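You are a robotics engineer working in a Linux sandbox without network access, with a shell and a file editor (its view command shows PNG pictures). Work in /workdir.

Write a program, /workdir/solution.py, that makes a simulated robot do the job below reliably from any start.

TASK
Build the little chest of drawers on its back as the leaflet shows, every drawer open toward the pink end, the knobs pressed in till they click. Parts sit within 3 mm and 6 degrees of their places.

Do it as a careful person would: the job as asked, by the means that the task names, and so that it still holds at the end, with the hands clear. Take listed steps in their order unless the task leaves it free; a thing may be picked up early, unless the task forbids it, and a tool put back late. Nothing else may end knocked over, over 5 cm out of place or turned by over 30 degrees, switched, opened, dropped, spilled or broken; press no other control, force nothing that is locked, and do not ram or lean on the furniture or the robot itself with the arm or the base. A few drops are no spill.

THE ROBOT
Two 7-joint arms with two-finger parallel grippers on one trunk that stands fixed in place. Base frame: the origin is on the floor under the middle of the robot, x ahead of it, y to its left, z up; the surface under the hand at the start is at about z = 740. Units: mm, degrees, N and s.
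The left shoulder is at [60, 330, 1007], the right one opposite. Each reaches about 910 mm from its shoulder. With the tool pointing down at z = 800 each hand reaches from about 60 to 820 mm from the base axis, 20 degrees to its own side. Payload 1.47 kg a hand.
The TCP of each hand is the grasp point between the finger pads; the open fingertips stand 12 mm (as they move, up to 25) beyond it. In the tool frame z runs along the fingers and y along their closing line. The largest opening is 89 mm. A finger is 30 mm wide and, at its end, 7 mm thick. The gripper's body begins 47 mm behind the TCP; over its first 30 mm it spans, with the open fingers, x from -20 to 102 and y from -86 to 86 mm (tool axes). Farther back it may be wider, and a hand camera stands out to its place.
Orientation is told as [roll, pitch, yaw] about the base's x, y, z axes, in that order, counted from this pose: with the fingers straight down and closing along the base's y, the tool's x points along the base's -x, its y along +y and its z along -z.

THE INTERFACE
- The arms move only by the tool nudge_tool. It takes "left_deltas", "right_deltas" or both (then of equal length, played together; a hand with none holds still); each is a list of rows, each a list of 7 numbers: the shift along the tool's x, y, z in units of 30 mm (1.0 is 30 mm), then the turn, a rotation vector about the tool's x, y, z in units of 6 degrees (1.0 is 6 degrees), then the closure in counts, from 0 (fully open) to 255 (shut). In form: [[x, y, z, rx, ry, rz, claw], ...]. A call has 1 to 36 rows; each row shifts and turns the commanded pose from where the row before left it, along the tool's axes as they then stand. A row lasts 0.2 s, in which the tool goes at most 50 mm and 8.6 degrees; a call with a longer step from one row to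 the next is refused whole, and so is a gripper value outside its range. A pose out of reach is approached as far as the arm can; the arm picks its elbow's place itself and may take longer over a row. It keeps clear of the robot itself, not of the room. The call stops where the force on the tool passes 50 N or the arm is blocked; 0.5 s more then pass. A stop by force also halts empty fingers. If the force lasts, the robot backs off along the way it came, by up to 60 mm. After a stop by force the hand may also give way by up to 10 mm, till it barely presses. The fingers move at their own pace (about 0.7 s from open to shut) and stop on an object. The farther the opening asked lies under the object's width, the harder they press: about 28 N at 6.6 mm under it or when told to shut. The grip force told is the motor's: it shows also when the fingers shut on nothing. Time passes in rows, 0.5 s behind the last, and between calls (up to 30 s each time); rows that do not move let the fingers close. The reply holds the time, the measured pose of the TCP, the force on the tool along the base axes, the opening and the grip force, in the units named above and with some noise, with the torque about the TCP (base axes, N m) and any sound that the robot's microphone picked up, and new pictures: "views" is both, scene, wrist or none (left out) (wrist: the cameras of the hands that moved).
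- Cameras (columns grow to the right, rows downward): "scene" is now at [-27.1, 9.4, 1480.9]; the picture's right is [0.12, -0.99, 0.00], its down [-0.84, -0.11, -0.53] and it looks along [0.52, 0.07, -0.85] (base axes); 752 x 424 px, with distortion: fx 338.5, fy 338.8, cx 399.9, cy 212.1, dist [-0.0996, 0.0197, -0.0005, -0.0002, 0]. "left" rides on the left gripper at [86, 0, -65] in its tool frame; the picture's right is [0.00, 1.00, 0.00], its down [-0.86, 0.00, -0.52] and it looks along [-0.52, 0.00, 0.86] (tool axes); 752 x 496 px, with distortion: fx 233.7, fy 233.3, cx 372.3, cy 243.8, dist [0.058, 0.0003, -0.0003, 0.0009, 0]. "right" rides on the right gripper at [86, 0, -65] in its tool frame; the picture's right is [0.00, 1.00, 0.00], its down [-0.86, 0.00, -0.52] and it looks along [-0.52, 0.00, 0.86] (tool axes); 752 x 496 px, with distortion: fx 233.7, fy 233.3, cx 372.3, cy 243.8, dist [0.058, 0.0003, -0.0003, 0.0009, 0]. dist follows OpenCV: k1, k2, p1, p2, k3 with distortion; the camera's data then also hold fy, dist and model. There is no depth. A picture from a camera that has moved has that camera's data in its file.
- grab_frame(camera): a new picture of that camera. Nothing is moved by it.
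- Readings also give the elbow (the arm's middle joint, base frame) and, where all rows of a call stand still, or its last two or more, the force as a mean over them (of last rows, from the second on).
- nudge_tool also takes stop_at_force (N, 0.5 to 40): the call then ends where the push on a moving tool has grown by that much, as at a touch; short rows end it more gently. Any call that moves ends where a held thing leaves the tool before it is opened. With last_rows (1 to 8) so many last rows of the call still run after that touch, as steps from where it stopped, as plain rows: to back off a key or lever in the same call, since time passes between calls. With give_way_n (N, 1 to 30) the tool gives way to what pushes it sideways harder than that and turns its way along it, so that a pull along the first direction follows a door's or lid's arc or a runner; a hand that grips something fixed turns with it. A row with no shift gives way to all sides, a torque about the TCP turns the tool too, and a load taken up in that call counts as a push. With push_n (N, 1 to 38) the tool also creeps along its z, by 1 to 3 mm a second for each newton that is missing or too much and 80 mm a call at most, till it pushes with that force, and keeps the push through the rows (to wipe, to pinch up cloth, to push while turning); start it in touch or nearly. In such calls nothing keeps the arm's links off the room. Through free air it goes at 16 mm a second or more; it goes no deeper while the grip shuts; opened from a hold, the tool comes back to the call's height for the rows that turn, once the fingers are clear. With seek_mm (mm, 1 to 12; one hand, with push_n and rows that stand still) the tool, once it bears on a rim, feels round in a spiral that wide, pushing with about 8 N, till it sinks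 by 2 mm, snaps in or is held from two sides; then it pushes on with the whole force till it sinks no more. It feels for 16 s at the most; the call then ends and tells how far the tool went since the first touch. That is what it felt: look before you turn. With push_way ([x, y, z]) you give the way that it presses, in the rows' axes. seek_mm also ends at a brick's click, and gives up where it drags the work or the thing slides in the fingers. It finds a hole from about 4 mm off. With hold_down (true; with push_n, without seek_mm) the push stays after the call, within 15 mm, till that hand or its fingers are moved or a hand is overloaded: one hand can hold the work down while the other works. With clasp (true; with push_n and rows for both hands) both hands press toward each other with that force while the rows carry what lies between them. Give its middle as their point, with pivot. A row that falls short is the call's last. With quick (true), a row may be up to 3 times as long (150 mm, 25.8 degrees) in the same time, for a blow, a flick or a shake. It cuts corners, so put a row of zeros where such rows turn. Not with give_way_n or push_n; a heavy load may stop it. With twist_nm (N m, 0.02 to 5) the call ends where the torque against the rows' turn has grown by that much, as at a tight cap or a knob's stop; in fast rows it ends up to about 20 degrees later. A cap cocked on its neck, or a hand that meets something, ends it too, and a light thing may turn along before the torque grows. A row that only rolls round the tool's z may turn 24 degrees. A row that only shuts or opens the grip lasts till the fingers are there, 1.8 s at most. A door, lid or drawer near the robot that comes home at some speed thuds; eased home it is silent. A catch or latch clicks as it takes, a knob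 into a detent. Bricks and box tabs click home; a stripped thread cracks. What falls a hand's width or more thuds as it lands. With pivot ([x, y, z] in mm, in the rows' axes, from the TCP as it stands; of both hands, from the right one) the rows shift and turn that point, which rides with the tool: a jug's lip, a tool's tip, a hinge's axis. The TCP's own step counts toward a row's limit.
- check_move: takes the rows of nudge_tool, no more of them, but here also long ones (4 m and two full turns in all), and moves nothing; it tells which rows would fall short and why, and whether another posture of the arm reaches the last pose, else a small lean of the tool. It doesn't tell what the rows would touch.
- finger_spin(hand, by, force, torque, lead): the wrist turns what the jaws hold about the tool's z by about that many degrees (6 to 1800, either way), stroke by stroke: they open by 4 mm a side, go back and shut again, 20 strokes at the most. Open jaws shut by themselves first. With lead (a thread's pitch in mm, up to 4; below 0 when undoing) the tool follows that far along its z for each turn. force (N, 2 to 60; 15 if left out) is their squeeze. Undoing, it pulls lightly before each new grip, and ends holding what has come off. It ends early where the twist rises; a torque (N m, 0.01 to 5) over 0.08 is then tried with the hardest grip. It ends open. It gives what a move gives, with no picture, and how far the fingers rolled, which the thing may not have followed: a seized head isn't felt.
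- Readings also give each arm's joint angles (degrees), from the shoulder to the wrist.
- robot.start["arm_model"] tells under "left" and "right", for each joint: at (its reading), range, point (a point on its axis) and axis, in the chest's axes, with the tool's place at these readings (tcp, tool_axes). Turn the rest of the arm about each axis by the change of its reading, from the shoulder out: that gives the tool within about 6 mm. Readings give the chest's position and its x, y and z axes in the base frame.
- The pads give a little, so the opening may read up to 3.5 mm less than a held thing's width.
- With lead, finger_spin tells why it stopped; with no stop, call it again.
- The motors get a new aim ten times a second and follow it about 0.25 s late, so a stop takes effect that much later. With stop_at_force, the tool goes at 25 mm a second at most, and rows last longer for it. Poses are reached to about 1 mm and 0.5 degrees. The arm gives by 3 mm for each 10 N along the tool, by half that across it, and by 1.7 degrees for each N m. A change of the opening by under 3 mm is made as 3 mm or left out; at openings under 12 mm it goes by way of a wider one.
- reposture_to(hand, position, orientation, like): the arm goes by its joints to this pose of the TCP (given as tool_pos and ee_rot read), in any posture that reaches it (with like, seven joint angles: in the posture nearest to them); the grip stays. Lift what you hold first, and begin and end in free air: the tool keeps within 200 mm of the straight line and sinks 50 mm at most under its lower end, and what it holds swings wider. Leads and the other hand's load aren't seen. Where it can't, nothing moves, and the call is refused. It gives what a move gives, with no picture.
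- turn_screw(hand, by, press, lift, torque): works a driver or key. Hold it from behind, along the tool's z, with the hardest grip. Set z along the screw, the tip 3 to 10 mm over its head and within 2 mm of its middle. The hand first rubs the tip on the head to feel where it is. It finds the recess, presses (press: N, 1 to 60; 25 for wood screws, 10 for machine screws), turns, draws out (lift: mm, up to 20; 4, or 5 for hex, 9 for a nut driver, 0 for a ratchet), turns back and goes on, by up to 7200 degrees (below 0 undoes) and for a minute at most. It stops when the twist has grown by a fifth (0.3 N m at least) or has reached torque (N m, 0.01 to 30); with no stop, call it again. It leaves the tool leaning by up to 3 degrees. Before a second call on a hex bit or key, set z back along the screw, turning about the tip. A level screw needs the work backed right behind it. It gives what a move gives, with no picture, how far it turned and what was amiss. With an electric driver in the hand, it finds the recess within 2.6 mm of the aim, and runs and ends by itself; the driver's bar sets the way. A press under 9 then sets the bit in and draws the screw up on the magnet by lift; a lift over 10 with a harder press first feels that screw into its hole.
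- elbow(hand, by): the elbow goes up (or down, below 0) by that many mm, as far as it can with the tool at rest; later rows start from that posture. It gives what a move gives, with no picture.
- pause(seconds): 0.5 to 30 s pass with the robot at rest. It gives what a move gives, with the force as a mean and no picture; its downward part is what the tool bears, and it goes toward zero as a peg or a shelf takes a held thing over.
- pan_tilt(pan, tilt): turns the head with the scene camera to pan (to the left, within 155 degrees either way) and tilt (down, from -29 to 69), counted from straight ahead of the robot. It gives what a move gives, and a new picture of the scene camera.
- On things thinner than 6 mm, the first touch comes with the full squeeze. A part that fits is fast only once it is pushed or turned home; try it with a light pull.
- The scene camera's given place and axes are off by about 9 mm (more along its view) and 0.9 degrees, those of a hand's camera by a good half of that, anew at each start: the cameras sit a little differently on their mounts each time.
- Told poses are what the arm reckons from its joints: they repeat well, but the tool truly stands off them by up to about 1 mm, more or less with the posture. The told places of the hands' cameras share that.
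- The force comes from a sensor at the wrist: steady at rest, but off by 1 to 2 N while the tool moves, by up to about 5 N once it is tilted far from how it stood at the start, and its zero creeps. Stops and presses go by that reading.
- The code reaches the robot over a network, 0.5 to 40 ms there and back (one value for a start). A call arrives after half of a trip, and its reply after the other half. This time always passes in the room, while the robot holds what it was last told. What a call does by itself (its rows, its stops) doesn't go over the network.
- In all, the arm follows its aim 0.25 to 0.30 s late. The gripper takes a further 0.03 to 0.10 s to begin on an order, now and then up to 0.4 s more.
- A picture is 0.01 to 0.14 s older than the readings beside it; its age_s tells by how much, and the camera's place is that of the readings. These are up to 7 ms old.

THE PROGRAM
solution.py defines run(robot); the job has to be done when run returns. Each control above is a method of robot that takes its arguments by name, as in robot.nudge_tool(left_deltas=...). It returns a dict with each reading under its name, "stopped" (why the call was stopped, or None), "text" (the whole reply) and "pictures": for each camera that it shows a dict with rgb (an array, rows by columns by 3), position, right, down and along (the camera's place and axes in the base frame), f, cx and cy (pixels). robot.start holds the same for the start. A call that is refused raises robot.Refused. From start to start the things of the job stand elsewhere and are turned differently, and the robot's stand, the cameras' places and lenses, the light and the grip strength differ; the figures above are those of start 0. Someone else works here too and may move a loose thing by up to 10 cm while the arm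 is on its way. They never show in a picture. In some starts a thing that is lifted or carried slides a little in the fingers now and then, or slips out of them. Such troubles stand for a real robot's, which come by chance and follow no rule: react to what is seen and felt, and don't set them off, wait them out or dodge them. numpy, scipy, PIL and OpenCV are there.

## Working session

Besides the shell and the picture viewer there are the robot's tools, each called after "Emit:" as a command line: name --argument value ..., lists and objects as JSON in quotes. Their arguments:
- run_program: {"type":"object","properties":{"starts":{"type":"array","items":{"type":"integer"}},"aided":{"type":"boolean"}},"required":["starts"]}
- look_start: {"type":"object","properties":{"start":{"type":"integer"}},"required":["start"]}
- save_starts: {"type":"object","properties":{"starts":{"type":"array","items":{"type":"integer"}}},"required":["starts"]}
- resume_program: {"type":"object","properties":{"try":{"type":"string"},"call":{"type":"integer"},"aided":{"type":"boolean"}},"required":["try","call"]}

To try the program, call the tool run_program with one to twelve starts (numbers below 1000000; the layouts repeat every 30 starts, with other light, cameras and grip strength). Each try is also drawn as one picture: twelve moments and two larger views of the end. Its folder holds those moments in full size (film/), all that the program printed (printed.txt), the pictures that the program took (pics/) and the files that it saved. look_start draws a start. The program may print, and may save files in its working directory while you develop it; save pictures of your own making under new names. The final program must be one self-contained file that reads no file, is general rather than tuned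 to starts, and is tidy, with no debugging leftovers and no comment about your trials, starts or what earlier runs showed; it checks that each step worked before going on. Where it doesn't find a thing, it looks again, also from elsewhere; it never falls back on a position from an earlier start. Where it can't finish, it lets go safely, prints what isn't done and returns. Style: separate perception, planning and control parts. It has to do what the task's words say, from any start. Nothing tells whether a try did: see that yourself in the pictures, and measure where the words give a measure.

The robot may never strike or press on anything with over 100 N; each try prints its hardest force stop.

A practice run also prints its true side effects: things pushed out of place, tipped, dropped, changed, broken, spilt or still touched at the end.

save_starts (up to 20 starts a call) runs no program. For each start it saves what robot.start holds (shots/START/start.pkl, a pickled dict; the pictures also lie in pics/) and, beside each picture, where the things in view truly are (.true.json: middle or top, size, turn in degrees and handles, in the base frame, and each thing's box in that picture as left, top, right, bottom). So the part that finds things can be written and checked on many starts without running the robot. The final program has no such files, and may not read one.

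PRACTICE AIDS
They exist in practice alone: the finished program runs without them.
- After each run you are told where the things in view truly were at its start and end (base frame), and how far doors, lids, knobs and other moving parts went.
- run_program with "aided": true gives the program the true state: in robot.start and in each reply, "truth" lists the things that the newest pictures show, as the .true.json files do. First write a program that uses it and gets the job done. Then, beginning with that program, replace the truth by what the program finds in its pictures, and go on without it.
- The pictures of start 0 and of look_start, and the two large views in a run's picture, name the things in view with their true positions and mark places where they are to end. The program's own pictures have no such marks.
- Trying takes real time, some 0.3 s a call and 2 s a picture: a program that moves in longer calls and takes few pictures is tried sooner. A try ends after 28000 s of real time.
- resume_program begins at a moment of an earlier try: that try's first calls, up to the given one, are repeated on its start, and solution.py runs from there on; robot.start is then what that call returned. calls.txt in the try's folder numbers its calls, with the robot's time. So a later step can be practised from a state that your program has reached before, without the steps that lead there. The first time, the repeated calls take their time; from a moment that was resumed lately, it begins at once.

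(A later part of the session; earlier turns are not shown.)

```bash
cd /workdir && cat src/00_head.py src/10_geometry.py src/20_models.py src/25_world.py
```

```text
"""Builds the six-drawer chest on its back, as its leaflet shows.

Lengths are in mm and angles in degrees. Poses are 4 x 4 matrices in the robot's base frame.
The file has five parts: geometry, the models of the parts and the robot, perception, planning,
and control, which ends with the job itself.
"""
import functools
import itertools
import math

import cv2
import numpy as np
from scipy import ndimage
from scipy.spatial.transform import Rotation


# ======================================================================================
# Geometry
# ======================================================================================

UP = np.array([0.0, 0.0, 1.0])


def unit(v):
    v = np.asarray(v, float)
    return v / np.maximum(np.linalg.norm(v, axis=-1, keepdims=True), 1e-12)


def wrap(angle, period=360.0):
    return (angle + period / 2) % period - period / 2


def rotation(vector):
    """The matrix of a rotation vector given in degrees."""
    return cv2.Rodrigues(np.radians(np.asarray(vector, float)))[0]


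def rotation_vector(matrix):
    return Rotation.from_matrix(matrix[:3, :3]).as_rotvec(degrees=True)


def pose(position=(0, 0, 0), axes=None):
    result = np.eye(4)
    result[:3, 3] = position
    if axes is not None:
        result[:3, :3] = axes
    return result


def shift(x=0.0, y=0.0, z=0.0):
    return pose((x, y, z))


def turn(x=0.0, y=0.0, z=0.0):
    return pose(axes=rotation((x, y, z)))


def flat_pose(x, y, z, yaw):
    return pose((x, y, z), rotation((0, 0, yaw)))


def twist(values):
    """The pose of three shifts and a rotation vector."""
    return pose(values[:3], rotation(values[3:]))


def inverse(frame):
    return pose(-frame[:3, :3].T @ frame[:3, 3], frame[:3, :3].T)


def apply(frame, points):
    return np.asarray(points, float) @ frame[:3, :3].T + frame[:3, 3]


def yaw_of(frame):
    return math.degrees(math.atan2(frame[1, 0], frame[0, 0]))


def tilt_of(frame):
    return math.degrees(math.acos(np.clip(frame[2, 2], -1, 1)))


def gap(a, b):
    """Distance and angle between two poses."""
    return np.linalg.norm(a[:3, 3] - b[:3, 3]), np.linalg.norm(rotation_vector(a[:3, :3].T @ b[:3, :3]))


class Boxes:
    """A set of boxes, each with a pose and half sizes."""

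    def __init__(self, frames=(), halves=()):
        self.frames = np.array(frames, float).reshape(-1, 4, 4)
        self.halves = np.array(halves, float).reshape(-1, 3)

    @staticmethod
    def spanning(*spans):
        """Upright boxes, each given as (x0, x1, y0, y1, z0, z1)."""
        limits = np.array(spans, float).reshape(-1, 3, 2)
        return Boxes([pose(c) for c in limits.mean(2)], np.abs(limits[:, :, 1] - limits[:, :, 0]) / 2)

    def __add__(self, other):
        return Boxes(np.concatenate([self.frames, other.frames]), np.concatenate([self.halves, other.halves]))

    def moved(self, frame):
        return Boxes(frame @ self.frames, self.halves)

    def grown(self, margin):
        return Boxes(self.frames, np.maximum(self.halves + margin, 0.01))

    def corners(self):
        signs = np.array(list(itertools.product((-1, 1), repeat=3)))
        return np.array([apply(frame, signs * half) for frame, half in zip(self.frames, self.halves)])

    def _local(self, points):
        return (points[None] - self.frames[:, None, :3, 3]) @ self.frames[:, :3, :3]

    def distance(self, points):
        """The distance of each point from the nearest box; below zero inside one."""
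        if not len(self.frames):
            return np.full(len(points), np.inf)
        excess = np.abs(self._local(points)) - self.halves[:, None]
        return (np.linalg.norm(np.maximum(excess, 0), axis=2) + np.minimum(excess.max(2), 0)).min(0)

    def hide(self, eye, points):
        """Whether a box lies between the eye and each point."""
        if not len(self.frames):
            return np.zeros(len(points), bool)
        start = self._local(eye[None])
        way = self._local(points) - start
        way[np.abs(way) < 1e-9] = 1e-9
        a, b = (-self.halves[:, None] - start) / way, (self.halves[:, None] - start) / way
        enter, leave = np.minimum(a, b).max(2), np.maximum(a, b).min(2)
        return ((enter < leave) & (enter < 1) & (enter > 0)).any(0)

    def surface(self, spacing):
        """Points on the faces of the boxes."""
        points = []
        for frame, half in zip(self.frames, self.halves):
            ticks = [np.linspace(-h, h, int(math.ceil(2 * h / spacing)) + 1) for h in half]
            grid = np.stack(np.meshgrid(*ticks, indexing="ij"), -1).reshape(-1, 3)
            points.append(apply(frame, grid[(np.abs(grid) > half - 1e-6).any(1)]))
        return np.concatenate(points)

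# ======================================================================================
# Models: the parts of the kit, the gripper and the arm
# ======================================================================================

TABLE = 740.0            # height of the work surface
DEPTH = 60.0             # height of the sleeve, the dividers and the drawers
FLOOR = 3.0              # thickness of the back's floor
RACK_FLOOR = 6.0         # the dividers stand this far over the table in their rack
COLUMN, ROW = 29.5, 43.0  # the cells' middles lie at +-COLUMN, and at 0 and +-ROW
ROWS = {"pink": -ROW, "white": 0.0, "teal": ROW}    # drawers open toward -y, the pink end
HOLE = 2.5               # radius of a drawer's hole

# A knob as (height, radius) pairs, from the head's top to the peg's tip; the head's middle is at 0.
KNOB_PROFILE = np.array([(4.5, 6.0), (3.5, 7.0), (-4.5, 7.0), (-6.3, 3.2), (-9.5, 3.2), (-9.5, 5.3), (-11.5, 5.3),
                         (-11.5, 2.1), (-16.7, 2.1), (-17.5, 1.4)])
KNOB_RADIUS, KNOB_TOP, KNOB_COLLAR, KNOB_TIP = 7.0, 4.5, 11.5, 17.5


def loop(a, b, z):
    corners = [(a, b, z), (-a, b, z), (-a, -b, z), (a, -b, z)]
    return list(zip(corners, corners[1:] + corners[:1]))


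def posts(a, b, z0, z1):
    return [((i * a, j * b, z0), (i * a, j * b, z1)) for i in (1, -1) for j in (1, -1)]


def wire_box(a, b, z0, z1):
    return loop(a, b, z0) + loop(a, b, z1) + posts(a, b, z0, z1)


def walls(a, b, inner_a, inner_b, z0, z1):
    return Boxes.spanning((inner_a, a, -b, b, z0, z1), (-a, -inner_a, -b, b, z0, z1),
                          (-a, a, inner_b, b, z0, z1), (-a, a, -b, -inner_b, z0, z1))


class Shape:
    """A part's solid as boxes, its straight edges as points with directions, and convex pieces for its silhouette."""

    def __init__(self, boxes, lines, spacing=3.0, coarseness=12.0, pieces=None):
        self.boxes = boxes
        self.skin = boxes.surface(coarseness)
        self.hull = Boxes.spanning(np.c_[self.skin.min(0), self.skin.max(0)].ravel())
        self.middle, self.half = self.hull.frames[0, :3, 3], self.hull.halves[0]
        self.pieces = self.hull.corners() if pieces is None else pieces
        self.points, self.tangents = np.zeros((0, 3)), np.zeros((0, 3))
        for start, end in np.array(lines, float).reshape(-1, 2, 3):
            length, way = np.linalg.norm(end - start), unit(end - start)
            count = max(1, int((length - 3) / spacing))
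            steps = 1.5 + (np.arange(count) + 0.5) / count * (length - 3)
            self.points = np.vstack([self.points, start + steps[:, None] * way])
            self.tangents = np.vstack([self.tangents, np.tile(way, (count, 1))])


def back_shape():
    boxes = walls(65.9, 71.5, 63.1, 68.7, 0, 16) + Boxes.spanning((-65.9, 65.9, -71.5, 71.5, 0, FLOOR))
    return Shape(boxes, wire_box(65.9, 71.5, 0, 16) + loop(63.1, 68.7, 16) + loop(63.1, 68.7, FLOOR))


def sleeve_shape():
    """A blue wall, lined with panels; the gaps between the panels are the grooves."""
    boxes, lines = walls(62.45, 68, 59.45, 65, 0, DEPTH), wire_box(62.45, 68, 0, DEPTH)
    for side in (1, -1):
        panels = [(side * 59.45, side * 57.6, a, b) for a, b in ((-65, -23.6), (-19.4, 19.4), (23.6, 65))]
        panels += [(a, b, side * 65, side * 63.15) for a, b in ((-57.6, -2.1), (2.1, 57.6))]
        for x0, x1, y0, y1 in panels:
            boxes += Boxes.spanning((x0, x1, y0, y1, 0, DEPTH))
            lengthwise = abs(y1 - y0) > abs(x1 - x0)
            outer, inner = (((x0, y0), (x0, y1)), ((x1, y0), (x1, y1))) if lengthwise else \
                (((x0, y0), (x1, y0)), ((x0, y1), (x1, y1)))
            lines += [[(*p, z) for p in ends] for ends, z in ((outer, DEPTH), (inner, DEPTH), (inner, 0))]
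            lines += [((*p, 0), (*p, DEPTH)) for p in inner if min(abs(p[0]), abs(p[1])) < 30]
    return Shape(boxes, lines, pieces=walls(62.45, 68, 57.6, 63.15, 0, DEPTH).corners())


def divider_shape(length, slots, slot_span):
    """A board along x with slots at the given places, each over the given heights."""
    half, (z0, z1) = length / 2, slot_span
    cuts = [-half] + [s + d for s in slots for d in (-2.1, 2.1)] + [half]
    open_z, shut_z = (DEPTH, 0) if z1 == DEPTH else (0, DEPTH)
    boxes = Boxes.spanning((-half, half, -1.5, 1.5, shut_z, z0 + z1 - open_z))
    lines = posts(half, 1.5, 0, DEPTH) + [((-half, y, shut_z), (half, y, shut_z)) for y in (-1.5, 1.5)]
    lines += [((x, -1.5, z), (x, 1.5, z)) for x in (-half, half) for z in (0, DEPTH)] * 4
    for a, b in zip(cuts[::2], cuts[1::2]):
        boxes += Boxes.spanning((a, b, -1.5, 1.5, z0, z1))
        lines += [((a, y, open_z), (b, y, open_z)) for y in (-1.5, 1.5)]
    lines += [((x, y, z0 + 3), (x, y, z1 - 3)) for x in cuts[1:-1] for y in (-1.5, 1.5)]
    return Shape(boxes, lines)


def drawer_shape():
    """A box that stands on its rear end, with its knob hole on top and its open side toward -y."""
    wall, front = 2.0, 4.0
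    a, b = 27.0, 19.0
    boxes = Boxes.spanning((-a, a, -b, b, DEPTH - front, DEPTH), (-a, a, -b, b, 0, wall), (-a, a, b - wall, b, 0, DEPTH),
                           (-a, wall - a, -b, b, 0, DEPTH), (a - wall, a, -b, b, 0, DEPTH))
    mouth = [(a - wall, -b, wall), (a - wall, -b, DEPTH - front), (wall - a, -b, DEPTH - front), (wall - a, -b, wall)]
    return Shape(boxes, wire_box(a, b, 0, DEPTH) + list(zip(mouth, mouth[1:] + mouth[:1])), 2.0)


def knob_shape():
    angles = np.radians(np.arange(0, 360, 18))
    rings = [np.c_[r * np.cos(angles), r * np.sin(angles), np.full(len(angles), z)] for z, r in KNOB_PROFILE]
    boxes = Boxes.spanning((-7, 7, -7, 7, -4.5, 4.5), (-5, 5, -5, 5, -11.5, -4.5), (-2, 2, -2, 2, -17.5, -11.5))
    return Shape(boxes, [], coarseness=7.0, pieces=np.array([np.vstack(pair) for pair in zip(rings, rings[1:])]))


SHAPES = {
    "back": back_shape(),
    "sleeve": sleeve_shape(),
    "long divider": divider_shape(129, (-ROW / 2, ROW / 2), (DEPTH / 2, DEPTH)),
    "cross divider": divider_shape(118, (0,), (0, DEPTH / 2)),
    "drawer": drawer_shape(),
    "knob": knob_shape(),
}

WIDEST = 89.0


def fingertip(opening):
    """How far the fingertips stand beyond the TCP."""
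    return float(np.interp(opening, (0, 14, 19, 33, 47, 68, 89), (24.2, 25, 25, 24.5, 23, 18.9, 12)))


def finger_boxes(opening):
    """The pads, their brackets and their links, in the tool's axes."""
    tip, inner = fingertip(opening), opening / 2
    spans = [(-15, 15, inner, inner + 7, tip - 45, tip), (-8.5, 8.5, inner + 7, inner + 13, tip - 45, tip - 7),
             (-15, 15, inner, inner + 18, tip - 62, tip - 42), (-9, 9, inner + 8, 56 + 0.34 * opening, -95, tip - 62)]
    return Boxes.spanning(*[(x0, x1, s * y0, s * y1, z0, z1) for x0, x1, y0, y1, z0, z1 in spans for s in (1, -1)])


PALM = Boxes.spanning((-23, 23, -50, 50, -80, -47), (-38, 38, -52, 52, -180, -80), (-57, -30, -17, 17, -135, -73))
CAMERA_BODY = Boxes.spanning((70, 104, -18, 18, -106, -60), (35, 75, -6, 6, -125, -85))


@functools.lru_cache(maxsize=None)
def hand_shape(opening):
    """The whole hand at an opening in whole mm."""
    return Shape(finger_boxes(opening) + PALM + CAMERA_BODY, [], coarseness=16.0)


# Balls that cover the arm: (joint that carries it, x, y and z from the shoulder with all joints at zero, radius)
ARM_BALLS = np.array([(2, 0, 0, 130, 66), (3, 10, 0, 220, 62), (3, 52, 25, 293, 62), (4, 52, -25, 293, 62),
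                      (4, 10, 0, 365, 55), (5, -25, 0, 440, 48), (5, -25, 0, 510, 52), (5, -25, 20, 575, 52),
                      (5, -25, 30, 635, 48), (6, -25, -20, 635, 50), (6, -101, 0, 635, 52), (6, -101, 0, 690, 44)], float)


# The robot's own stand: the arms' columns and the head's mast
STAND = Boxes.spanning((-10, 130, 260, 400, TABLE, 1080), (-10, 130, -400, -260, TABLE, 1080),
                       (-130, 30, -80, 80, TABLE, 1550))


class Arm:
    """Kinematics of a seven-joint arm with a spherical shoulder and an offset wrist."""

    def __init__(self, model, chest):
        self.limits = np.array(model["range"], float)
        link, points, axes = np.eye(4), [], []
        for at, point, axis in zip(model["at"], np.array(model["point"]), unit(model["axis"])):
            points.append(apply(link, point))
            axes.append(link[:3, :3] @ axis)
            link = link @ pose(point) @ turn(*(-at * axis)) @ pose(-point)
        self.shoulder = apply(chest, points[0])
        self.signs = np.sign([axis[2 - k % 2] for k, axis in enumerate(axes)])
        self.points = (np.array(points) - points[0]) * (1, 0, 1)
        self.tool = pose((apply(link, model["tcp"]) - points[0]) * (1, 0, 1), np.diag([-1.0, -1.0, 1.0]))

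    @staticmethod
    def _turns(axis, angles):
        return Rotation.from_euler(axis, np.reshape(angles, (-1, 1)), degrees=True).as_matrix()

    def links(self, joints):
        """For rows of joint angles: how each of the seven links is moved, indexed [link, row]."""
        angles = np.atleast_2d(joints) * self.signs
        link, result = np.tile(pose(self.shoulder), (len(angles), 1, 1)), []
        for k, point in enumerate(self.points):
            step = np.tile(np.eye(4), (len(angles), 1, 1))
            step[:, :3, :3] = self._turns("zy"[k % 2], angles[:, k])
            step[:, :3, 3] = point - step[:, :3, :3] @ point
            link = link @ step
            result.append(link)
        return np.array(result)

    def body(self, joints):
        """For rows of joint angles: the tool's poses and the middles of the arm's balls."""
        links = self.links(joints)
        carriers = links[ARM_BALLS[:, 0].astype(int) - 1]
        balls = np.einsum("bnij,bj->nbi", carriers[:, :, :3, :3], ARM_BALLS[:, 1:4])
        return links[6] @ self.tool, balls + carriers[:, :, :3, 3].transpose(1, 0, 2)

    def postures(self, tool, margin=8.0):
        """All joint angles that reach the pose, taken along the last joint's range."""
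        last = np.arange(-170.0, 170.1, 1.0)
        hand = tool[:3, :3] @ self.tool[:3, :3].T @ self._turns("z", -last)
        elbow, forearm = self.points[3], self.points[5] - self.points[3]
        wrist = tool[:3, 3] - self.shoulder - hand @ (self.tool[:3, 3] - self.points[5])
        cosine = ((wrist ** 2).sum(1) - elbow @ elbow - forearm @ forearm) / (
            2 * np.linalg.norm(elbow) * np.linalg.norm(forearm))
        bend = np.degrees(np.arccos(np.clip(cosine, -1, 1)) + math.atan2(elbow[0], elbow[2])
                          - math.atan2(forearm[0], forearm[2]))
        bent = self._turns("y", bend)
        line, shaft = unit(elbow + bent @ forearm), bent[:, :, 2]
        lean = (line * shaft).sum(1, keepdims=True)
        aside = unit(shaft - lean * line)
        aim, hinge = unit(wrist), hand[:, :, 1]
        share = (aim * hinge).sum(1, keepdims=True)
        across = unit(hinge - share * aim)
        swing = -lean * share / np.sqrt(np.maximum((1 - lean ** 2) * (1 - share ** 2), 1e-12))
        usable = (np.abs(cosine) < 0.96) & (np.abs(swing[:, 0]) < 1)
        found = []
        for side, flip in itertools.product((1, -1), (1, -1)):
            out = swing * across + side * np.sqrt(np.maximum(1 - swing ** 2, 0)) * np.cross(aim, across)
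            upper = np.stack([aim, out, np.cross(aim, out)], 2) @ np.stack([line, aside, np.cross(line, aside)], 1)
            rest = (upper @ bent).transpose(0, 2, 1) @ hand
            angles = np.degrees([np.arctan2(flip * upper[:, 1, 2], flip * upper[:, 0, 2]),
                                 flip * np.arccos(np.clip(upper[:, 2, 2], -1, 1)),
                                 np.arctan2(flip * upper[:, 2, 1], -flip * upper[:, 2, 0]), np.radians(bend),
                                 np.arctan2(-rest[:, 0, 1], rest[:, 1, 1]),
                                 np.arctan2(-rest[:, 2, 0], rest[:, 2, 2]), np.radians(last)]).T
            found.append(angles[usable] * self.signs)
        found = np.concatenate(found)
        return found[((found > self.limits[:, 0] + margin) & (found < self.limits[:, 1] - margin)).all(1)]


class Thing:
    """A part of the kit. `place` is its pose in the back's axes once it is built in; `lost` if its pose is stale."""

    def __init__(self, kind, frame, colour=None):
        self.kind, self.pose, self.colour, self.place = kind, frame, colour, None
        self.shape, self.lost = SHAPES[kind], False

    def __str__(self):
        return f"{self.colour} {self.kind}" if self.kind == "drawer" else self.kind

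    @property
    def middle(self):
        return apply(self.pose, self.shape.middle)


class World:
    """What is known of the room: the parts, the wall and leaflets, and the low clutter on the table."""

    def __init__(self):
        self.things = []
        self.extent, self.fixtures, self.clutter = None, Boxes(), None

    def on_table(self, points, margin=0.0):
        x0, x1, y0, y1 = np.array(self.extent) + margin * np.array([1, -1, 1, -1])
        return (points[..., 0] > x0) & (points[..., 0] < x1) & (points[..., 1] > y0) & (points[..., 1] < y1)

    def find(self, kind, colour=None):
        return [t for t in self.things if t.kind == kind and colour in (None, t.colour)]

    @property
    def chest(self):
        """The back and all that is built into it."""
        return [t for t in self.things if t.place is not None]

    def solids(self, skip=(), coarse=False, near=None):
        """The boxes of the things, or their hulls if `coarse`; with `near`, only of those round that point."""
        boxes = Boxes()
        for thing in self.things:
            if thing not in skip and not thing.lost and (near is None or np.linalg.norm(thing.middle - near) < 260):
                boxes += (thing.shape.hull if coarse else thing.shape.boxes).moved(thing.pose)
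        return boxes

    def distance(self, points, solids):
        """How far each point is from the given solids, the fixtures and the clutter."""
        flat = points.reshape(-1, 3)
        result = (solids + self.fixtures).distance(flat)
        if self.clutter is not None:
            result = np.minimum(result, self.clutter.distance(flat))
        return result.reshape(points.shape[:-1])
```

```bash
cd /workdir && cat src/30_pictures.py src/35_room.py
```

```text
# ======================================================================================
# Perception: pictures, and fitting the edges of a model to them
# ======================================================================================


def sample(image, pixels):
    """The image's values at fractional pixels."""
    flat = np.ascontiguousarray(pixels, np.float32).reshape(-1, 2)
    padded = np.zeros((-(-len(flat) // 1024) * 1024 or 1024, 2), np.float32)
    padded[:len(flat)] = flat
    values = cv2.remap(image, padded.reshape(-1, 1024, 2), None, cv2.INTER_LINEAR, borderMode=cv2.BORDER_REPLICATE)
    return values.reshape(len(padded), -1)[:len(flat)].reshape(pixels.shape[:-1] + image.shape[2:])


# Each paint is a line of hues (log red/green, log blue/green, counted from the table's), with a tolerance
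# and the least brightness (log, counted from the table's).
PAINTS = {
    "table": ((0.0, 0.0), (0.0, 0.01), 0.06, -1.6),
    "pink": ((0.5, 0.2), (0.8, 0.27), 0.09, -2.0),
    "white": ((0.17, 0.11), (0.26, 0.11), 0.05, -0.8),
    "teal": ((-0.3, 0.13), (-1.2, 0.22), 0.1, -2.2),
    "blue": ((0.05, 0.35), (-0.2, 0.9), 0.12, -2.2),
    "board": ((0.23, 0.0), (0.32, -0.07), 0.055, -1.4),
    "gold": ((0.34, -0.26), (0.52, -0.8), 0.08, -1.4),
    "brass": ((0.22, -0.45), (0.6, -1.5), 0.19, -2.2),
}


class Camera:
    """What has been learnt about a camera: how it truly sits on its mount, and the table's colour in its pictures."""

    def __init__(self):
        self.correction = np.eye(4)
        self.table_colour = np.log([100.0, 120.0, 101.0])

    def balance(self, logs):
        """Takes the table's colour from a picture that shows enough of it."""
        logs = logs[::4, ::4].reshape(-1, 3)
        hues = logs[:, ::2] - logs[:, 1:2]
        green = (np.abs(hues.sum(1) + 0.36) < 0.15) & (np.abs(hues[:, 0] - hues[:, 1]) < 0.45) & (logs[:, 1] > 3.7)
        if green.mean() > 0.08:
            hue = np.median(hues[green], 0)
            green &= np.linalg.norm(hues - hue, axis=1) < 0.07
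            self.table_colour = np.median(logs[green, 1]) + np.insert(np.median(hues[green], 0), 1, 0)


class Picture:
    """A picture with its camera's pose; `tool` and `screens` are the hand and what it hides."""

    def __init__(self, data, camera, tool=None, screens=None):
        self.rgb = np.asarray(data["rgb"])
        self.camera, self.tool, self.screens = camera, tool, screens or Boxes()
        left, _, right = np.linalg.svd(np.array([data["right"], data["down"], data["along"]], float).T)
        self.told = pose(data["position"], left @ right)
        self.focal = np.array([data["f"], data.get("fy", data["f"])], float)
        self.centre = np.array([data["cx"], data["cy"]], float)
        self.dist = np.array(data.get("dist", np.zeros(5)), float)
        self.smooth = cv2.GaussianBlur(self.rgb.astype(np.float32), (0, 0), 0.6)
        logs = np.log(self.smooth + 2)
        camera.balance(logs)
        logs -= camera.table_colour.astype(np.float32)
        self.hues, self.brightness = logs[..., ::2] - logs[..., 1:2], logs.max(2)
        self._tensor = self._robot = None

    @property
    def frame(self):
        return self.told @ self.camera.correction

    @property
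    def eye(self):
        return self.frame[:3, 3]

    def project(self, points, frame=None):
        frame = self.frame if frame is None else frame
        local = (np.asarray(points, float) - frame[:3, 3]) @ frame[:3, :3]
        depth = np.maximum(local[..., 2], 1e-3)
        x, y = np.clip(local[..., 0] / depth, -2.5, 2.5), np.clip(local[..., 1] / depth, -2.5, 2.5)
        k1, k2, p1, p2, k3 = self.dist
        r2 = x * x + y * y
        radial = 1 + r2 * (k1 + r2 * (k2 + r2 * k3))
        bent = np.stack([x * radial + 2 * p1 * x * y + p2 * (r2 + 2 * x * x),
                         y * radial + p1 * (r2 + 2 * y * y) + 2 * p2 * x * y], -1)
        return bent * self.focal + self.centre

    def rays(self, pixels):
        matrix = np.array([[self.focal[0], 0, self.centre[0]], [0, self.focal[1], self.centre[1]], [0, 0, 1]])
        criteria = (cv2.TERM_CRITERIA_COUNT, 25, 0)
        flat = cv2.undistortPointsIter(np.asarray(pixels, float).reshape(-1, 1, 2), matrix, self.dist, None, None,
                                       criteria).reshape(-1, 2)
        return unit(np.c_[flat, np.ones(len(flat))] @ self.frame[:3, :3].T)

    def on_level(self, pixels, height):
        """Where the rays through these pixels meet a level plane."""
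        rays = self.rays(pixels)
        return self.eye + rays * ((height - self.eye[2]) / np.minimum(rays[:, 2], -1e-3))[:, None]

    def inside(self, pixels, margin=4):
        height, width = self.rgb.shape[:2]
        return ((pixels > margin) & (pixels < np.array([width, height]) - 1 - margin)).all(-1)

    def shows(self, points, screens=None):
        """Whether each point is in the picture and hidden neither by the hand nor by the screens."""
        ahead = (points - self.eye) @ self.frame[:3, 2] > 10
        seen = ahead & self.inside(self.project(points))
        for boxes in (self.screens, screens):
            if boxes is not None and seen.any():
                seen[seen] = ~boxes.hide(self.eye, points[seen])
        return seen

    def cover(self, boxes):
        """A mask of the pixels that these boxes fill."""
        mask = np.zeros(self.rgb.shape[:2], np.uint8)
        lattice = np.array(list(itertools.product(np.linspace(-1, 1, 6), repeat=3)))
        for frame, half in zip(boxes.frames, boxes.halves):
            points = apply(frame, lattice * half)
            local = apply(inverse(self.frame), points)
            points = points[local[:, 2] > 0.3 * np.abs(local[:, :2]).max(1) + 2]
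            if len(points):
                cv2.fillConvexPoly(mask, cv2.convexHull(np.round(self.project(points)).astype(np.int32)), 1)
        return mask

    def open_pixels(self, boxes):
        """A mask of the pixels that neither the robot nor these boxes fill."""
        if self._robot is None or self._robot[0] is not self.camera.correction:
            self._robot = self.camera.correction, cv2.dilate(self.cover(self.screens), np.ones((7, 7)))
        mask = (1 - (self._robot[1] | self.cover(boxes))).astype(np.float32)
        mask[[0, 1, -2, -1]] = mask[:, [0, 1, -2, -1]] = 0
        return mask

    def witness(self, points, paints, open_pixels):
        """For each point: how surely the picture has one of the paints there, and whether it is in open view."""
        pixels = self.project(points)
        seen = sample(open_pixels, pixels) * ((points - self.eye) @ self.frame[:3, 2] > 10)
        return self.painted(pixels, paints) * seen, seen

    def painted(self, pixels, paints):
        """How surely each pixel shows one of the paints, from 0 to 1."""
        hues, brightness = sample(self.hues, pixels), sample(self.brightness, pixels)
        result = np.zeros(brightness.shape)
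        for paint in paints:
            start, end, tolerance, darkest = PAINTS[paint]
            way, offset = np.subtract(end, start), hues - start
            distance = np.linalg.norm(offset - np.clip(offset @ way / (way @ way), 0, 1)[..., None] * way, axis=-1)
            result = np.maximum(result, np.clip(np.minimum(3 - 2 * distance / tolerance,
                                                           (brightness - darkest) * 4), 0, 1))
        return result

    def edge_strength(self, pixels, normals):
        """How plainly an edge across each normal shows at the pixels, from 0 to 1."""
        if self._tensor is None:
            gx, gy = (cv2.Sobel(self.smooth, cv2.CV_32F, dx, 1 - dx, scale=1 / 8) for dx in (1, 0))
            self._tensor = np.dstack([(gx * gx).sum(2), (gx * gy).sum(2), (gy * gy).sum(2)])
        xx, xy, yy = np.moveaxis(sample(self._tensor, pixels), -1, 0)
        nx, ny = normals[..., 0], normals[..., 1]
        across = np.maximum(xx * nx * nx + 2 * xy * nx * ny + yy * ny * ny, 0)
        strength = np.maximum(np.sqrt(across) - np.sqrt(np.maximum(xx + yy - across, 0)), 0)
        return strength / (strength + 8)


class Outline:
    """The edge points of a shape that one picture shows, and where they were found in it."""

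    def __init__(self, picture, shape, frame, screens=None):
        self.picture = picture
        points, tangents = shape.points, shape.tangents
        blocks = shape.boxes.grown(-0.2).moved(frame)
        seen = picture.shows(apply(frame, points), blocks + screens if screens else blocks)
        points, tangents = points[seen], tangents[seen]
        along = picture.project(apply(frame, points + tangents)) - picture.project(apply(frame, points))
        scale = picture.focal[0] / np.linalg.norm(apply(frame, points) - picture.eye, axis=1)
        clear = np.linalg.norm(along, axis=1) > 0.25 * scale
        self.points, self.along = points[clear], unit(along[clear])
        self.normals = self.along[:, ::-1] * (1, -1)
        self.found = self.weights = np.zeros(len(self.points))

    def strength(self, frames):
        """The summed edge strength for each of many poses."""
        points = self.points @ frames[:, :3, :3].transpose(0, 2, 1) + frames[:, None, :3, 3]
        return self.picture.edge_strength(self.picture.project(points), self.normals).sum(1)

    def match(self, frame, reach):
        """Looks for the edges within `reach` pixels across the model's edges."""
        if not len(self.points):
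            return self
        pixels = self.picture.project(apply(frame, self.points))
        steps = np.arange(-reach - 1, reach + 1.01, 0.5)
        grid = (pixels[:, None, None] + steps[:, None, None] * self.normals[:, None, None]
                + np.array([-1.5, -0.5, 0.5, 1.5])[:, None] * self.along[:, None, None])
        profile = sample(self.picture.smooth, grid).mean(2)
        slope = np.linalg.norm(profile[:, 2:] - profile[:, :-2], axis=2)
        middle = slope[:, 1:-1]
        peaks = (middle >= slope[:, :-2]) & (middle >= slope[:, 2:])
        merit = peaks * np.sqrt(middle) * np.exp(-0.5 * (steps[2:-2] / (0.7 * reach)) ** 2)
        rows, best = np.arange(len(pixels)), merit.argmax(1)
        before, top, after = (slope[rows, best + k] for k in range(3))
        offset = steps[best + 2] + 0.25 * np.clip((after - before) / np.maximum(2 * top - before - after, 1e-6), -1, 1)
        self.found = (pixels * self.normals).sum(1) + offset
        self.weights = peaks[rows, best] * np.clip((top - 2.5) / 8, 0, 1)
        return self

    def errors(self, frame, camera_frame=None):
        """How many pixels each model edge lies off the edge found."""
        return (self.picture.project(apply(frame, self.points), camera_frame) * self.normals).sum(1) - self.found


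def minimise(errors, weights, spread, start=None, rounds=4, tolerance=0.5):
    """Robust least squares on pixel errors; `spread` is how far each unknown may be from zero."""
    spread = np.asarray(spread, float)
    values = np.zeros(len(spread)) if start is None else np.array(start, float)
    free = np.flatnonzero(spread > 0)
    base = errors(values)
    slopes = np.stack([(errors(values + 0.01 * np.eye(len(values))[k]) - base) / 0.01 for k in free], 1)
    step = np.zeros(len(free))
    for _ in range(rounds):
        trust = weights / (1 + ((base + slopes @ step) / tolerance) ** 2)
        normal = slopes.T @ (slopes * trust[:, None]) + np.diag(spread[free] ** -2.0)
        step = -np.linalg.solve(normal, slopes.T @ (trust * base) + values[free] / spread[free] ** 2)
    values[free] += step
    return values


def search_pose(pictures, shape, frame, pivot, ranges, screens=None):
    """The pose with the plainest edges among offsets in the pivot's axes; ranges: {axis: (half span, step)}."""
    outlines = [Outline(p, shape, frame, screens) for p in pictures]
    ticks = [np.arange(-ranges[k][0], ranges[k][0] + 1e-6, ranges[k][1]) if k in ranges else [0.0] for k in range(6)]
    offsets = np.array(list(itertools.product(*ticks)))
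    frames = np.tile(np.eye(4), (len(offsets), 1, 1))
    frames[:, :3, :3] = Rotation.from_rotvec(offsets[:, 3:], degrees=True).as_matrix()
    frames[:, :3, 3] = offsets[:, :3]
    frames = pivot @ frames @ inverse(pivot) @ frame
    batches = np.array_split(frames, len(frames) // 500 + 1)
    merit = sum(np.concatenate([o.strength(b) for b in batches]) for o in outlines if len(o.points))
    return frames[np.argmax(merit)] if np.ndim(merit) else frame


def fit_pose(pictures, shape, frame, pivot, spread, screens=None, prior=None):
    """Refines a pose on the edges, by offsets in the pivot's axes. Gives it with the share of the edges that agree."""
    local = inverse(pivot) @ (frame if prior is None else prior)
    offset = inverse(pivot) @ frame @ inverse(local)
    values = np.r_[offset[:3, 3], rotation_vector(offset)]
    for reach in (2.5, 1.5, 1.5):
        outlines = [Outline(p, shape, frame, screens).match(frame, reach) for p in pictures]
        if sum(len(o.points) for o in outlines) < 12:
            return frame, 0.0
        weights = np.concatenate([o.weights for o in outlines])

        def errors(v, outlines=outlines):
            return np.concatenate([o.errors(pivot @ twist(v) @ local) for o in outlines])

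        values = minimise(errors, weights, spread, values)
        frame = pivot @ twist(values) @ local
    return frame, float(np.mean((np.abs(errors(values)) < 0.8) & (weights > 0.15)))

# ======================================================================================
# Perception: the room
# ======================================================================================

LEAFLET_LEAN, LEAFLET_LENGTH = 24.0, 300.0
CLUTTER_HEIGHT = 42.0


class Grid:
    """Square cells over the table, indexed [x, y]."""

    def __init__(self, cell, x=(160.0, 1000.0), y=(-640.0, 680.0)):
        self.cell, self.origin = cell, np.array([x[0], y[0]])
        self.xs, self.ys = np.arange(x[0], x[1] + cell / 2, cell), np.arange(y[0], y[1] + cell / 2, cell)

    @staticmethod
    def around(centre, reach, cell):
        reach = math.ceil(reach / cell) * cell
        return Grid(cell, (centre[0] - reach, centre[0] + reach), (centre[1] - reach, centre[1] + reach))

    def at(self, height):
        return np.stack([*np.meshgrid(self.xs, self.ys, indexing="ij"), np.full((len(self.xs), len(self.ys)), height)], -1)


def tally(pictures, points, paints, boxes):
    """For each point: in how many pictures it has one of the paints, and how many have it in open view."""
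    results = [p.witness(points, paints, p.open_pixels(boxes)) for p in pictures]
    return np.sum(results, 0)


def measure_room(pictures):
    """The table's extent (x0, x1, y0, y1), and boxes for the walls and the leaflets that stand on it."""
    grid = Grid(4.0)
    points = grid.at(TABLE)
    bare = ndimage.binary_opening(tally(pictures, points, ["table"], Boxes())[0] > 0.9, np.ones((3, 3)))
    xs, ys = grid.xs[bare.sum(1) > 25], grid.ys[bare.sum(0) > 25]
    if not len(xs) or not len(ys):
        return None, Boxes()
    extent = xs[0], xs[-1], ys[0], ys[-1]
    fixtures = Boxes.spanning((-600, 1500, ys[-1], ys[-1] + 300, 0, 2500), (xs[-1], xs[-1] + 300, -1500, 1500, 0, 2500))
    paper = (tally(pictures, points, ["white"], Boxes())[0] > 0.9) & ~bare
    paper = ndimage.binary_fill_holes(ndimage.binary_closing(paper, np.ones((3, 3)))) & ~bare
    paper &= (points[..., 0] > xs[0] + 100) & (points[..., 0] < xs[-1] - 20) & (points[..., 1] < ys[-1] - 20)
    labels, count = ndimage.label(ndimage.binary_opening(paper, np.ones((15, 30))))
    for label in range(1, count + 1):
        cells = points[labels == label]
        foot = cells[:, 0].min()
        sides = cells[cells[:, 0] < foot + 40, 1]
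        card = Boxes.spanning((0, 400, sides.min() - 5, sides.max() + 5, -100, LEAFLET_LENGTH))
        fixtures += card.moved(shift(foot - 5, 0, TABLE) @ turn(y=LEAFLET_LEAN))
    return extent, fixtures


class Clutter:
    """Whatever else stands on the table, as a field of distances. Space is free where bare table shows through it."""

    def __init__(self, pictures, world):
        self.grid = Grid(3.0)
        known = world.solids().grown(2.5)
        masks = [p.open_pixels(known) for p in pictures]
        points = self.grid.at(TABLE)

        def counts(places):
            return np.sum([p.witness(places, ["table"], m) for p, m in zip(pictures, masks)], 0)

        bare, seen = counts(points)
        filled = (bare < 0.6) & (seen > 0.9) & world.on_table(points) & (world.fixtures.distance(
            points.reshape(-1, 3)).reshape(bare.shape) > 0)
        filled = ndimage.binary_opening(filled, np.ones((2, 2)))
        levels = np.arange(0, CLUTTER_HEIGHT + 40, self.grid.cell)
        solid = np.zeros(filled.shape + levels.shape, bool)
        for k, level in enumerate(levels[levels <= CLUTTER_HEIGHT]):
            if filled.any():
                filled[filled] = counts(points[filled] + level * UP)[0] < 0.6
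            solid[:, :, k] = filled
        solid[0, 0, 0] = True
        self.field = ndimage.distance_transform_edt(~solid, self.grid.cell).astype(np.float32) - self.grid.cell / 2

    def distance(self, points):
        cells = (points - (*self.grid.origin, TABLE)) / self.grid.cell
        inside = np.clip(cells, 0, np.array(self.field.shape) - 1)
        return (ndimage.map_coordinates(self.field, inside.T, order=1)
                + np.maximum(cells[:, 2] - inside[:, 2], 0) * self.grid.cell * 0.8)
```

```bash
cd /workdir && cat src/40_parts.py src/45_tracking.py
```

```text
# ======================================================================================
# Perception: finding the parts, and calibrating the cameras on them
# ======================================================================================

# How each kind of part can rest: its pose over a spot of the table, and the yaw after which it looks the same.
UPRIGHT, IN_RACK = (shift(z=TABLE), 180), (shift(z=TABLE + RACK_FLOOR), 180)
FLAT = shift(z=TABLE + 1.5) @ turn(x=90) @ shift(z=-DEPTH / 2), 180
RESTS = {
    "back": [UPRIGHT],
    "sleeve": [UPRIGHT],
    "long divider": [IN_RACK, FLAT],
    "cross divider": [IN_RACK, FLAT],
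    "drawer": [UPRIGHT, (shift(z=TABLE + 19) @ turn(x=90) @ shift(z=-DEPTH / 2), 180),
               (shift(z=TABLE + 27) @ turn(y=90) @ shift(z=-DEPTH / 2), 180)],
    "knob": [(shift(z=TABLE + KNOB_RADIUS) @ turn(y=-90), 360), (shift(z=TABLE + KNOB_TOP) @ turn(x=180), 1)],
}


def paints_of(kind, colour=None):
    return {"back": ["gold"], "sleeve": ["blue", "board"], "drawer": [colour], "knob": ["brass"]}.get(kind, ["board"])


def nearest_views(pictures, point, count):
    showing = [p for p in pictures if p.shows(point[None])[0]]
    return sorted(showing, key=lambda p: np.linalg.norm(p.eye - point) / p.focal[0])[:count]


def match_silhouette(pictures, shape, paints, frame, reach, yaws, others, cell=None):
    """Slides and turns a resting shape until its silhouette best fills the paint. Gives the pose and a score up to 1."""
    middle = apply(frame, shape.middle)
    cell = cell or min(np.linalg.norm(shape.half) / 20, 2.5)
    turned = [pose(middle) @ turn(z=yaw) @ pose(-middle) @ frame for yaw in yaws]
    span = math.ceil(reach / cell)
    total, weight = (np.zeros((len(turned), 2 * span + 1, 2 * span + 1)) for _ in range(2))
    for picture in pictures:
        rays = np.array([apply(f, shape.pieces) for f in turned]) - picture.eye
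        if rays[..., 2].max() > -15:
            continue
        shadows = (picture.eye + rays * ((middle[2] - picture.eye[2]) / rays[..., 2:]) - middle)[..., :2] / cell
        size = math.ceil(np.abs(shadows).max()) + 5
        if size > 130:
            continue
        points = Grid.around(middle, (size + span) * cell - 1e-6, cell).at(middle[2])
        paint, seen = (m.astype(np.float32) for m in picture.witness(points, paints, picture.open_pixels(others)))
        for k, shadow in enumerate(shadows):
            inside = np.zeros((2 * size + 1, 2 * size + 1), np.uint8)
            for piece in shadow:
                hull = cv2.convexHull(np.round((piece[:, ::-1] + size) * 16).astype(np.int32))
                cv2.fillConvexPoly(inside, hull, 1, cv2.LINE_8, 4)
            ring = cv2.dilate(inside, cv2.getStructuringElement(cv2.MORPH_ELLIPSE, (7, 7))) - inside
            inside, ring = np.float32(inside / inside.sum()), np.float32(ring / ring.sum())
            visible = cv2.matchTemplate(seen, inside, cv2.TM_CCORR)
            total[k] += cv2.matchTemplate(paint, 2 * inside - 0.6 * ring, cv2.TM_CCORR) - visible
            weight[k] += visible
    k, i, j = np.unravel_index(total.argmax(), total.shape)
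    return shift((i - span) * cell, (j - span) * cell) @ turned[k], total[k, i, j] / max(weight[k, i, j], 0.7)


def likely_spots(pictures, shape, paints, rest, world, others, count):
    """Places on the table where the pictures agree on the paint, the likeliest first."""
    size = np.sort(np.abs(rest[:3, :3]) @ shape.half)[1] * 2
    grid = Grid(min(size / 4, 6.0))
    points = grid.at(apply(rest, shape.middle)[2])
    paint, seen = tally(pictures, points, paints, others)
    usable = world.on_table(points) & (world.fixtures.distance(points.reshape(-1, 3)).reshape(seen.shape) > 5)
    width, share = max(2, round(0.8 * size / grid.cell)), (paint / (seen + 0.2)) ** 2
    merit = (ndimage.uniform_filter(share, width) - 0.9 * ndimage.uniform_filter(share, 3 * width)) * usable
    spots = []
    while merit.max() > 0.04 and len(spots) < count:
        spots.append(points.reshape(-1, 3)[merit.argmax()])
        merit[np.linalg.norm(points - spots[-1], axis=2) < 0.9 * size] = 0
    return spots


def search(pictures, kind, colour, rests, world, skip=(), tries=6):
    """Candidates for parts of one kind that are not yet known, as (score, pose), the best first."""
    shape, paints = SHAPES[kind], paints_of(kind, colour)
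    others = world.solids(skip).grown(1.5)
    found = []
    for rest, period in rests:
        radius = np.linalg.norm(shape.half)
        yaws = np.arange(0, period, np.clip(240 / radius, 3, 15))
        for spot in likely_spots(pictures, shape, paints[:1], rest, world, others, tries):
            frame, views = shift(*(spot - apply(rest, shape.middle))) @ rest, nearest_views(pictures, spot, 4)
            frame, score = match_silhouette(views, shape, paints, frame, 0.6 * radius, yaws, others)
            found.append((score, frame))
    return sorted(found, key=lambda f: -f[0])


def find_hole(picture, place, reach):
    """The pixel of a drawer's hole on the level of `place`, within reach of it; None if it isn't plain to see."""
    def patch(centre, radius, cell):
        points = Grid.around(centre, radius, cell).at(place[2])
        return sample(picture.smooth, picture.project(points)).sum(2) + 1, points

    if not picture.shows(place[None])[0] or unit(picture.eye - place)[2] < 0.35:
        return None
    grey, points = patch(place, reach + 6, 0.5)
    grey = cv2.GaussianBlur(grey, (0, 0), 2.5)
    around = [np.roll(grey, (round(11 * math.cos(a)), round(11 * math.sin(a))), (0, 1)) for a in np.arange(12) * math.pi / 6]
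    darkness = (grey / np.min(around, 0))[12:-12, 12:-12]
    if darkness.min() > 0.85:
        return None
    centre = points[12:-12, 12:-12].reshape(-1, 3)[darkness.argmin()]
    for _ in range(3):
        grey, points = patch(centre, 5.5, 0.25)
        radii = np.linalg.norm(points - centre, axis=2)
        face = np.median(grey[(radii > 4.3) & (radii < 5.5)])
        weights = np.clip((face - grey) / max(face - np.median(grey[radii < 2]), 1) * 1.5 - 0.25, 0, 1) * (radii < 4.3)
        if weights.sum() < 40:
            return None
        centre = np.average(points.reshape(-1, 3), 0, weights.ravel())
    return picture.project(centre) if picture.shows(centre[None])[0] else None


def calibrate_on_holes(pictures, drawers):
    """Adjusts the cameras' mounts and the drawers' places until the holes agree in all the pictures."""
    cameras = list(dict.fromkeys(p.camera for p in pictures))
    holes = np.array([apply(d.pose, DEPTH * UP) for d in drawers])
    values = np.zeros(6 * len(cameras) + 2 * len(holes))

    def unpack(v):
        mounts = {camera: twist(v[6 * k:6 * k + 6]) for k, camera in enumerate(cameras)}
        return mounts, holes + np.pad(v[6 * len(cameras):].reshape(-1, 2), ((0, 0), (0, 1)))

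    for reach, tolerances in ((15.0, (8, 3, 1.5)), (4.0, (1, 0.5, 0.4))):
        sightings = [(p, k, find_hole(p, hole, reach)) for p in pictures for k, hole in enumerate(unpack(values)[1])]
        sightings = [s for s in sightings if s[2] is not None]
        if len(sightings) < 4:
            return 0

        def errors(v, sightings=sightings):
            mounts, places = unpack(v)
            return np.concatenate([p.project(places[k], p.told @ mounts[p.camera]) - uv for p, k, uv in sightings])

        for tolerance in tolerances:
            spread = ([5.0] * 3 + [0.6] * 3) * len(cameras) + [20.0] * holes[:, :2].size
            values = minimise(errors, np.full(2 * len(sightings), 10.0), spread, values, tolerance=tolerance)
        for camera, mount in unpack(values)[0].items():
            camera.correction = mount
    for drawer, before, after in zip(drawers, holes, unpack(values)[1]):
        drawer.pose = pose(after - before) @ drawer.pose
    return int((np.abs(errors(values).reshape(-1, 2)).max(1) < 1).sum())

# ======================================================================================
# Perception: keeping track of the parts
# ======================================================================================

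KIT = [("back", None, 1), ("sleeve", None, 1), ("drawer", "pink", 2), ("drawer", "teal", 2), ("drawer", "white", 2),
       ("long divider", None, 1), ("cross divider", None, 2), ("knob", None, 6)]


def spun(frame, shape, axis):
    """The pose turned half round one of its own axes, about the shape's middle."""
    return frame @ pose(shape.middle) @ turn(*(180 * np.eye(3)[axis])) @ pose(-shape.middle)


def face_unevenness(pictures, frame, side, screens):
    """How unevenly lit a drawer's big face is in its best view: an open side is uneven. None without such a view."""
    grid = np.stack(np.meshgrid(np.arange(-22, 23, 2.0), [19.0 * side], np.arange(8, 53, 2.0)), -1).reshape(-1, 3)
    points, middle = apply(frame, grid), apply(frame, grid.mean(0))
    sizes = [side * frame[:3, 1] @ (p.eye - middle) * p.focal[0] / ((p.eye - middle) ** 2).sum() for p in pictures]
    for k in np.argsort(sizes)[::-1]:
        if sizes[k] > 0.13 and pictures[k].shows(points, screens).all():
            light = np.log(sample(pictures[k].smooth, pictures[k].project(points)).sum(1) + 6)
            light = cv2.blur(light.reshape(23, 23), (3, 3)).ravel()
            plane = np.c_[np.ones(len(grid)), grid[:, ::2]]
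            return float(np.std(light - plane @ np.linalg.lstsq(plane, light, rcond=None)[0]))
    return None


def shows_hole(pictures, frame):
    """Whether the drawer's face that should have the hole has it; None if no picture looks at that face."""
    angles = np.arange(8) * math.pi / 4
    ring = np.c_[np.cos(angles), np.sin(angles), np.zeros(8)]
    spots = np.array([(x, y, DEPTH) for x in (-1.5, 0, 1.5) for y in (-1.5, 0, 1.5)])
    face = apply(frame, DEPTH * UP)
    sizes = [frame[:3, 2] @ (p.eye - face) * p.focal[0] / ((p.eye - face) ** 2).sum() * p.shows(face[None])[0]
             for p in pictures]
    if max(sizes, default=0) < 0.3:
        return None
    picture = pictures[int(np.argmax(sizes))]

    def light(points):
        return sample(picture.smooth, picture.project(apply(frame, points))).sum(-1)

    return bool((light(spots) / light(spots[:, None] + 6 * ring).min(1)).min() < 0.85)


class Tracker:
    """Keeps the world's things in line with the pictures."""

    def __init__(self, world):
        self.world = world

    def _fit(self, thing, frame, pictures, wide=1.0):
        """The pose near the given one that the edges show, and how well they agree."""
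        shape, screens = thing.shape, self.world.solids([thing], near=apply(frame, thing.shape.middle)).grown(-0.2)
        views = nearest_views(pictures, apply(frame, shape.middle), 4)
        if thing.kind == "knob":
            yaws = np.arange(-15, 16, 3) if abs(frame[2, 2]) < 0.5 else [0]
            return match_silhouette(views[:2], shape, ["brass"], frame, 4 * wide, yaws, screens, 0.35)
        swing = wide * min(5.0, 170 / np.linalg.norm(shape.half))
        ranges = {0: (3 * wide, 0.75 * wide), 1: (3 * wide, 0.75 * wide), 5: (swing, swing / 4)}
        if "divider" in thing.kind and abs(frame[2, 2]) > 0.9:
            pivot, spread = frame @ pose(2 * shape.middle * (frame[2, 2] > 0)), (3, 3, 0.01, 2, 0, 3)
        else:
            pivot, spread = pose(apply(frame, shape.middle)), (3, 3, 0.01, 0, 0, 3)
        return fit_pose(views, shape, search_pose(views, shape, frame, pivot, ranges, screens), pivot, spread, screens)

    def _turned_right(self, thing, frame, pictures):
        """Of the poses with the same silhouette, the one that the details show; in doubt, the nearest to the last."""
        shape, screens = thing.shape, self.world.solids([thing], coarse=True).grown(2)
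        options = [frame, spun(frame, shape, 2)]
        if thing.kind == "knob":
            return frame
        if thing.kind == "drawer" or "divider" in thing.kind and abs(frame[2, 2]) < 0.5:
            options += [spun(option, shape, 1) for option in options]

        def merit(option):
            nearness = -gap(option, thing.pose)[1] / 1000
            if thing.kind == "drawer":
                mouth, bottom = (face_unevenness(pictures, option, side, screens) for side in (-1, 1))
                holes = [shows_hole(pictures, option), shows_hole(pictures, spun(option, shape, 1))]
                votes = [0 if u is None else np.clip((u - 0.065) / 0.03, -1, 1) for u in (mouth, bottom)]
                votes += [0 if h is None else 2 * h - 1 for h in holes]
                return np.dot(votes, (1, -1, 1, -1)) + nearness
            if len(options) == 4:
                outlines = [Outline(p, shape, option) for p in nearest_views(pictures, option[:3, 3], 3)]
                return sum(o.strength(option[None])[0] for o in outlines if len(o.points)) + nearness
            return nearness

        return max(options, key=merit)

    def _moved(self, thing, frame):
        """Takes over a new pose; what is built together moves together."""
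        motion = frame @ inverse(thing.pose)
        for part in [thing] if thing.place is None else self.world.chest:
            part.pose, part.lost = motion @ part.pose, False

    def follow(self, thing, pictures):
        """Refines the pose of a thing that should be about where it was. Tells whether it is there."""
        frame, merit = self._fit(thing, thing.pose, pictures)
        if merit < 0.55:
            mates = [thing] if thing.place is None else self.world.chest
            frame_b, score = match_silhouette(nearest_views(pictures, thing.middle, 3), thing.shape,
                                              paints_of(thing.kind, thing.colour), thing.pose, 14, np.arange(-12, 13, 3),
                                              self.world.solids(mates).grown(1.5))
            if score > 0.2:
                frame, merit = max((frame, merit), self._fit(thing, frame_b, pictures), key=lambda fit: fit[1])
        if merit < (0.3 if thing.kind == "knob" else 0.42):
            return False
        self._moved(thing, self._turned_right(thing, frame, pictures) if thing.kind == "drawer" else frame)
        return True

    def seek(self, thing, pictures, rests=None):
        """Searches the whole table for a lost thing. Tells whether it was found."""
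        mates = [thing] if thing.place is None else self.world.chest
        rests = rests or RESTS[thing.kind]
        if thing.place is not None:
            rests = [(shift(z=TABLE + thing.place[2, 3]), 180)]
        fits = []
        for score, frame in search(pictures, thing.kind, thing.colour, rests, self.world, mates, 4)[:4]:
            middle = apply(frame, thing.shape.middle)
            if score > 0.15 and self.world.solids(mates, coarse=True).distance(middle[None])[0] > 0:
                frame, merit = self._fit(thing, frame, pictures, 1.4)
                fits.append((merit * math.sqrt(score), merit, frame))
        fits = [fit for fit in fits if fit[1] > (0.3 if thing.kind == "knob" else 0.45)]
        if fits:
            frame = self._turned_right(thing, max(fits, key=lambda fit: fit[0])[2], pictures)
            self._moved(thing, frame)
        return bool(fits)

    def sort_dividers(self, pictures):
        """Tells the long divider from the others by its ends and slots."""
        dividers = [t for t in self.world.things if "divider" in t.kind and not t.lost]

        def length_vote(thing):
            fits = [self._fit(Thing(kind, thing.pose), thing.pose, pictures) for kind in ("long divider", "cross divider")]
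            return fits[0][1] - fits[1][1]

        for thing in dividers:
            thing.lost = True
            thing.vote = length_vote(thing)
            thing.lost = False

    def follow_chest(self, pictures):
        """Refines the chest's pose, and then where its loose parts sit in their play."""
        frame_part = (self.world.find("sleeve") + self.world.find("back"))
        if not self.follow(next(t for t in frame_part if t.place is not None), pictures):
            return False
        for part in self.world.chest:
            if "divider" in part.kind:
                screens = self.world.solids([part], near=part.middle).grown(-0.2)
                prior = self.world.find("sleeve")[0].pose @ shift(z=-FLOOR) @ part.place
                part.pose = fit_pose(pictures, part.shape, prior, prior, (0, 0.3, 0, 0, 0, 0.25), screens)[0]
        return True

    def held_pose(self, thing, picture, opening):
        """Where a held thing truly is; it may have slid or swung between the pads. Also how well the edges agree."""
        screens = self.world.solids([thing], near=thing.middle).grown(-0.2)
        pivot = picture.tool @ shift(z=fingertip(opening) - 9)
        frame, merit = fit_pose([picture], thing.shape, thing.pose, pivot, (1, 0.3, 0.3, 0.4, 0.6, 0.3), screens)
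        if merit < 0.6:
            start = search_pose([picture], thing.shape, thing.pose, pivot, {0: (9, 1), 2: (12, 1), 4: (12, 1)}, screens)
            other = fit_pose([picture], thing.shape, start, pivot, (2, 0.3, 2, 0.4, 2, 0.3), screens)
            if other[1] > merit + 0.08:
                return other
        return frame, merit
```

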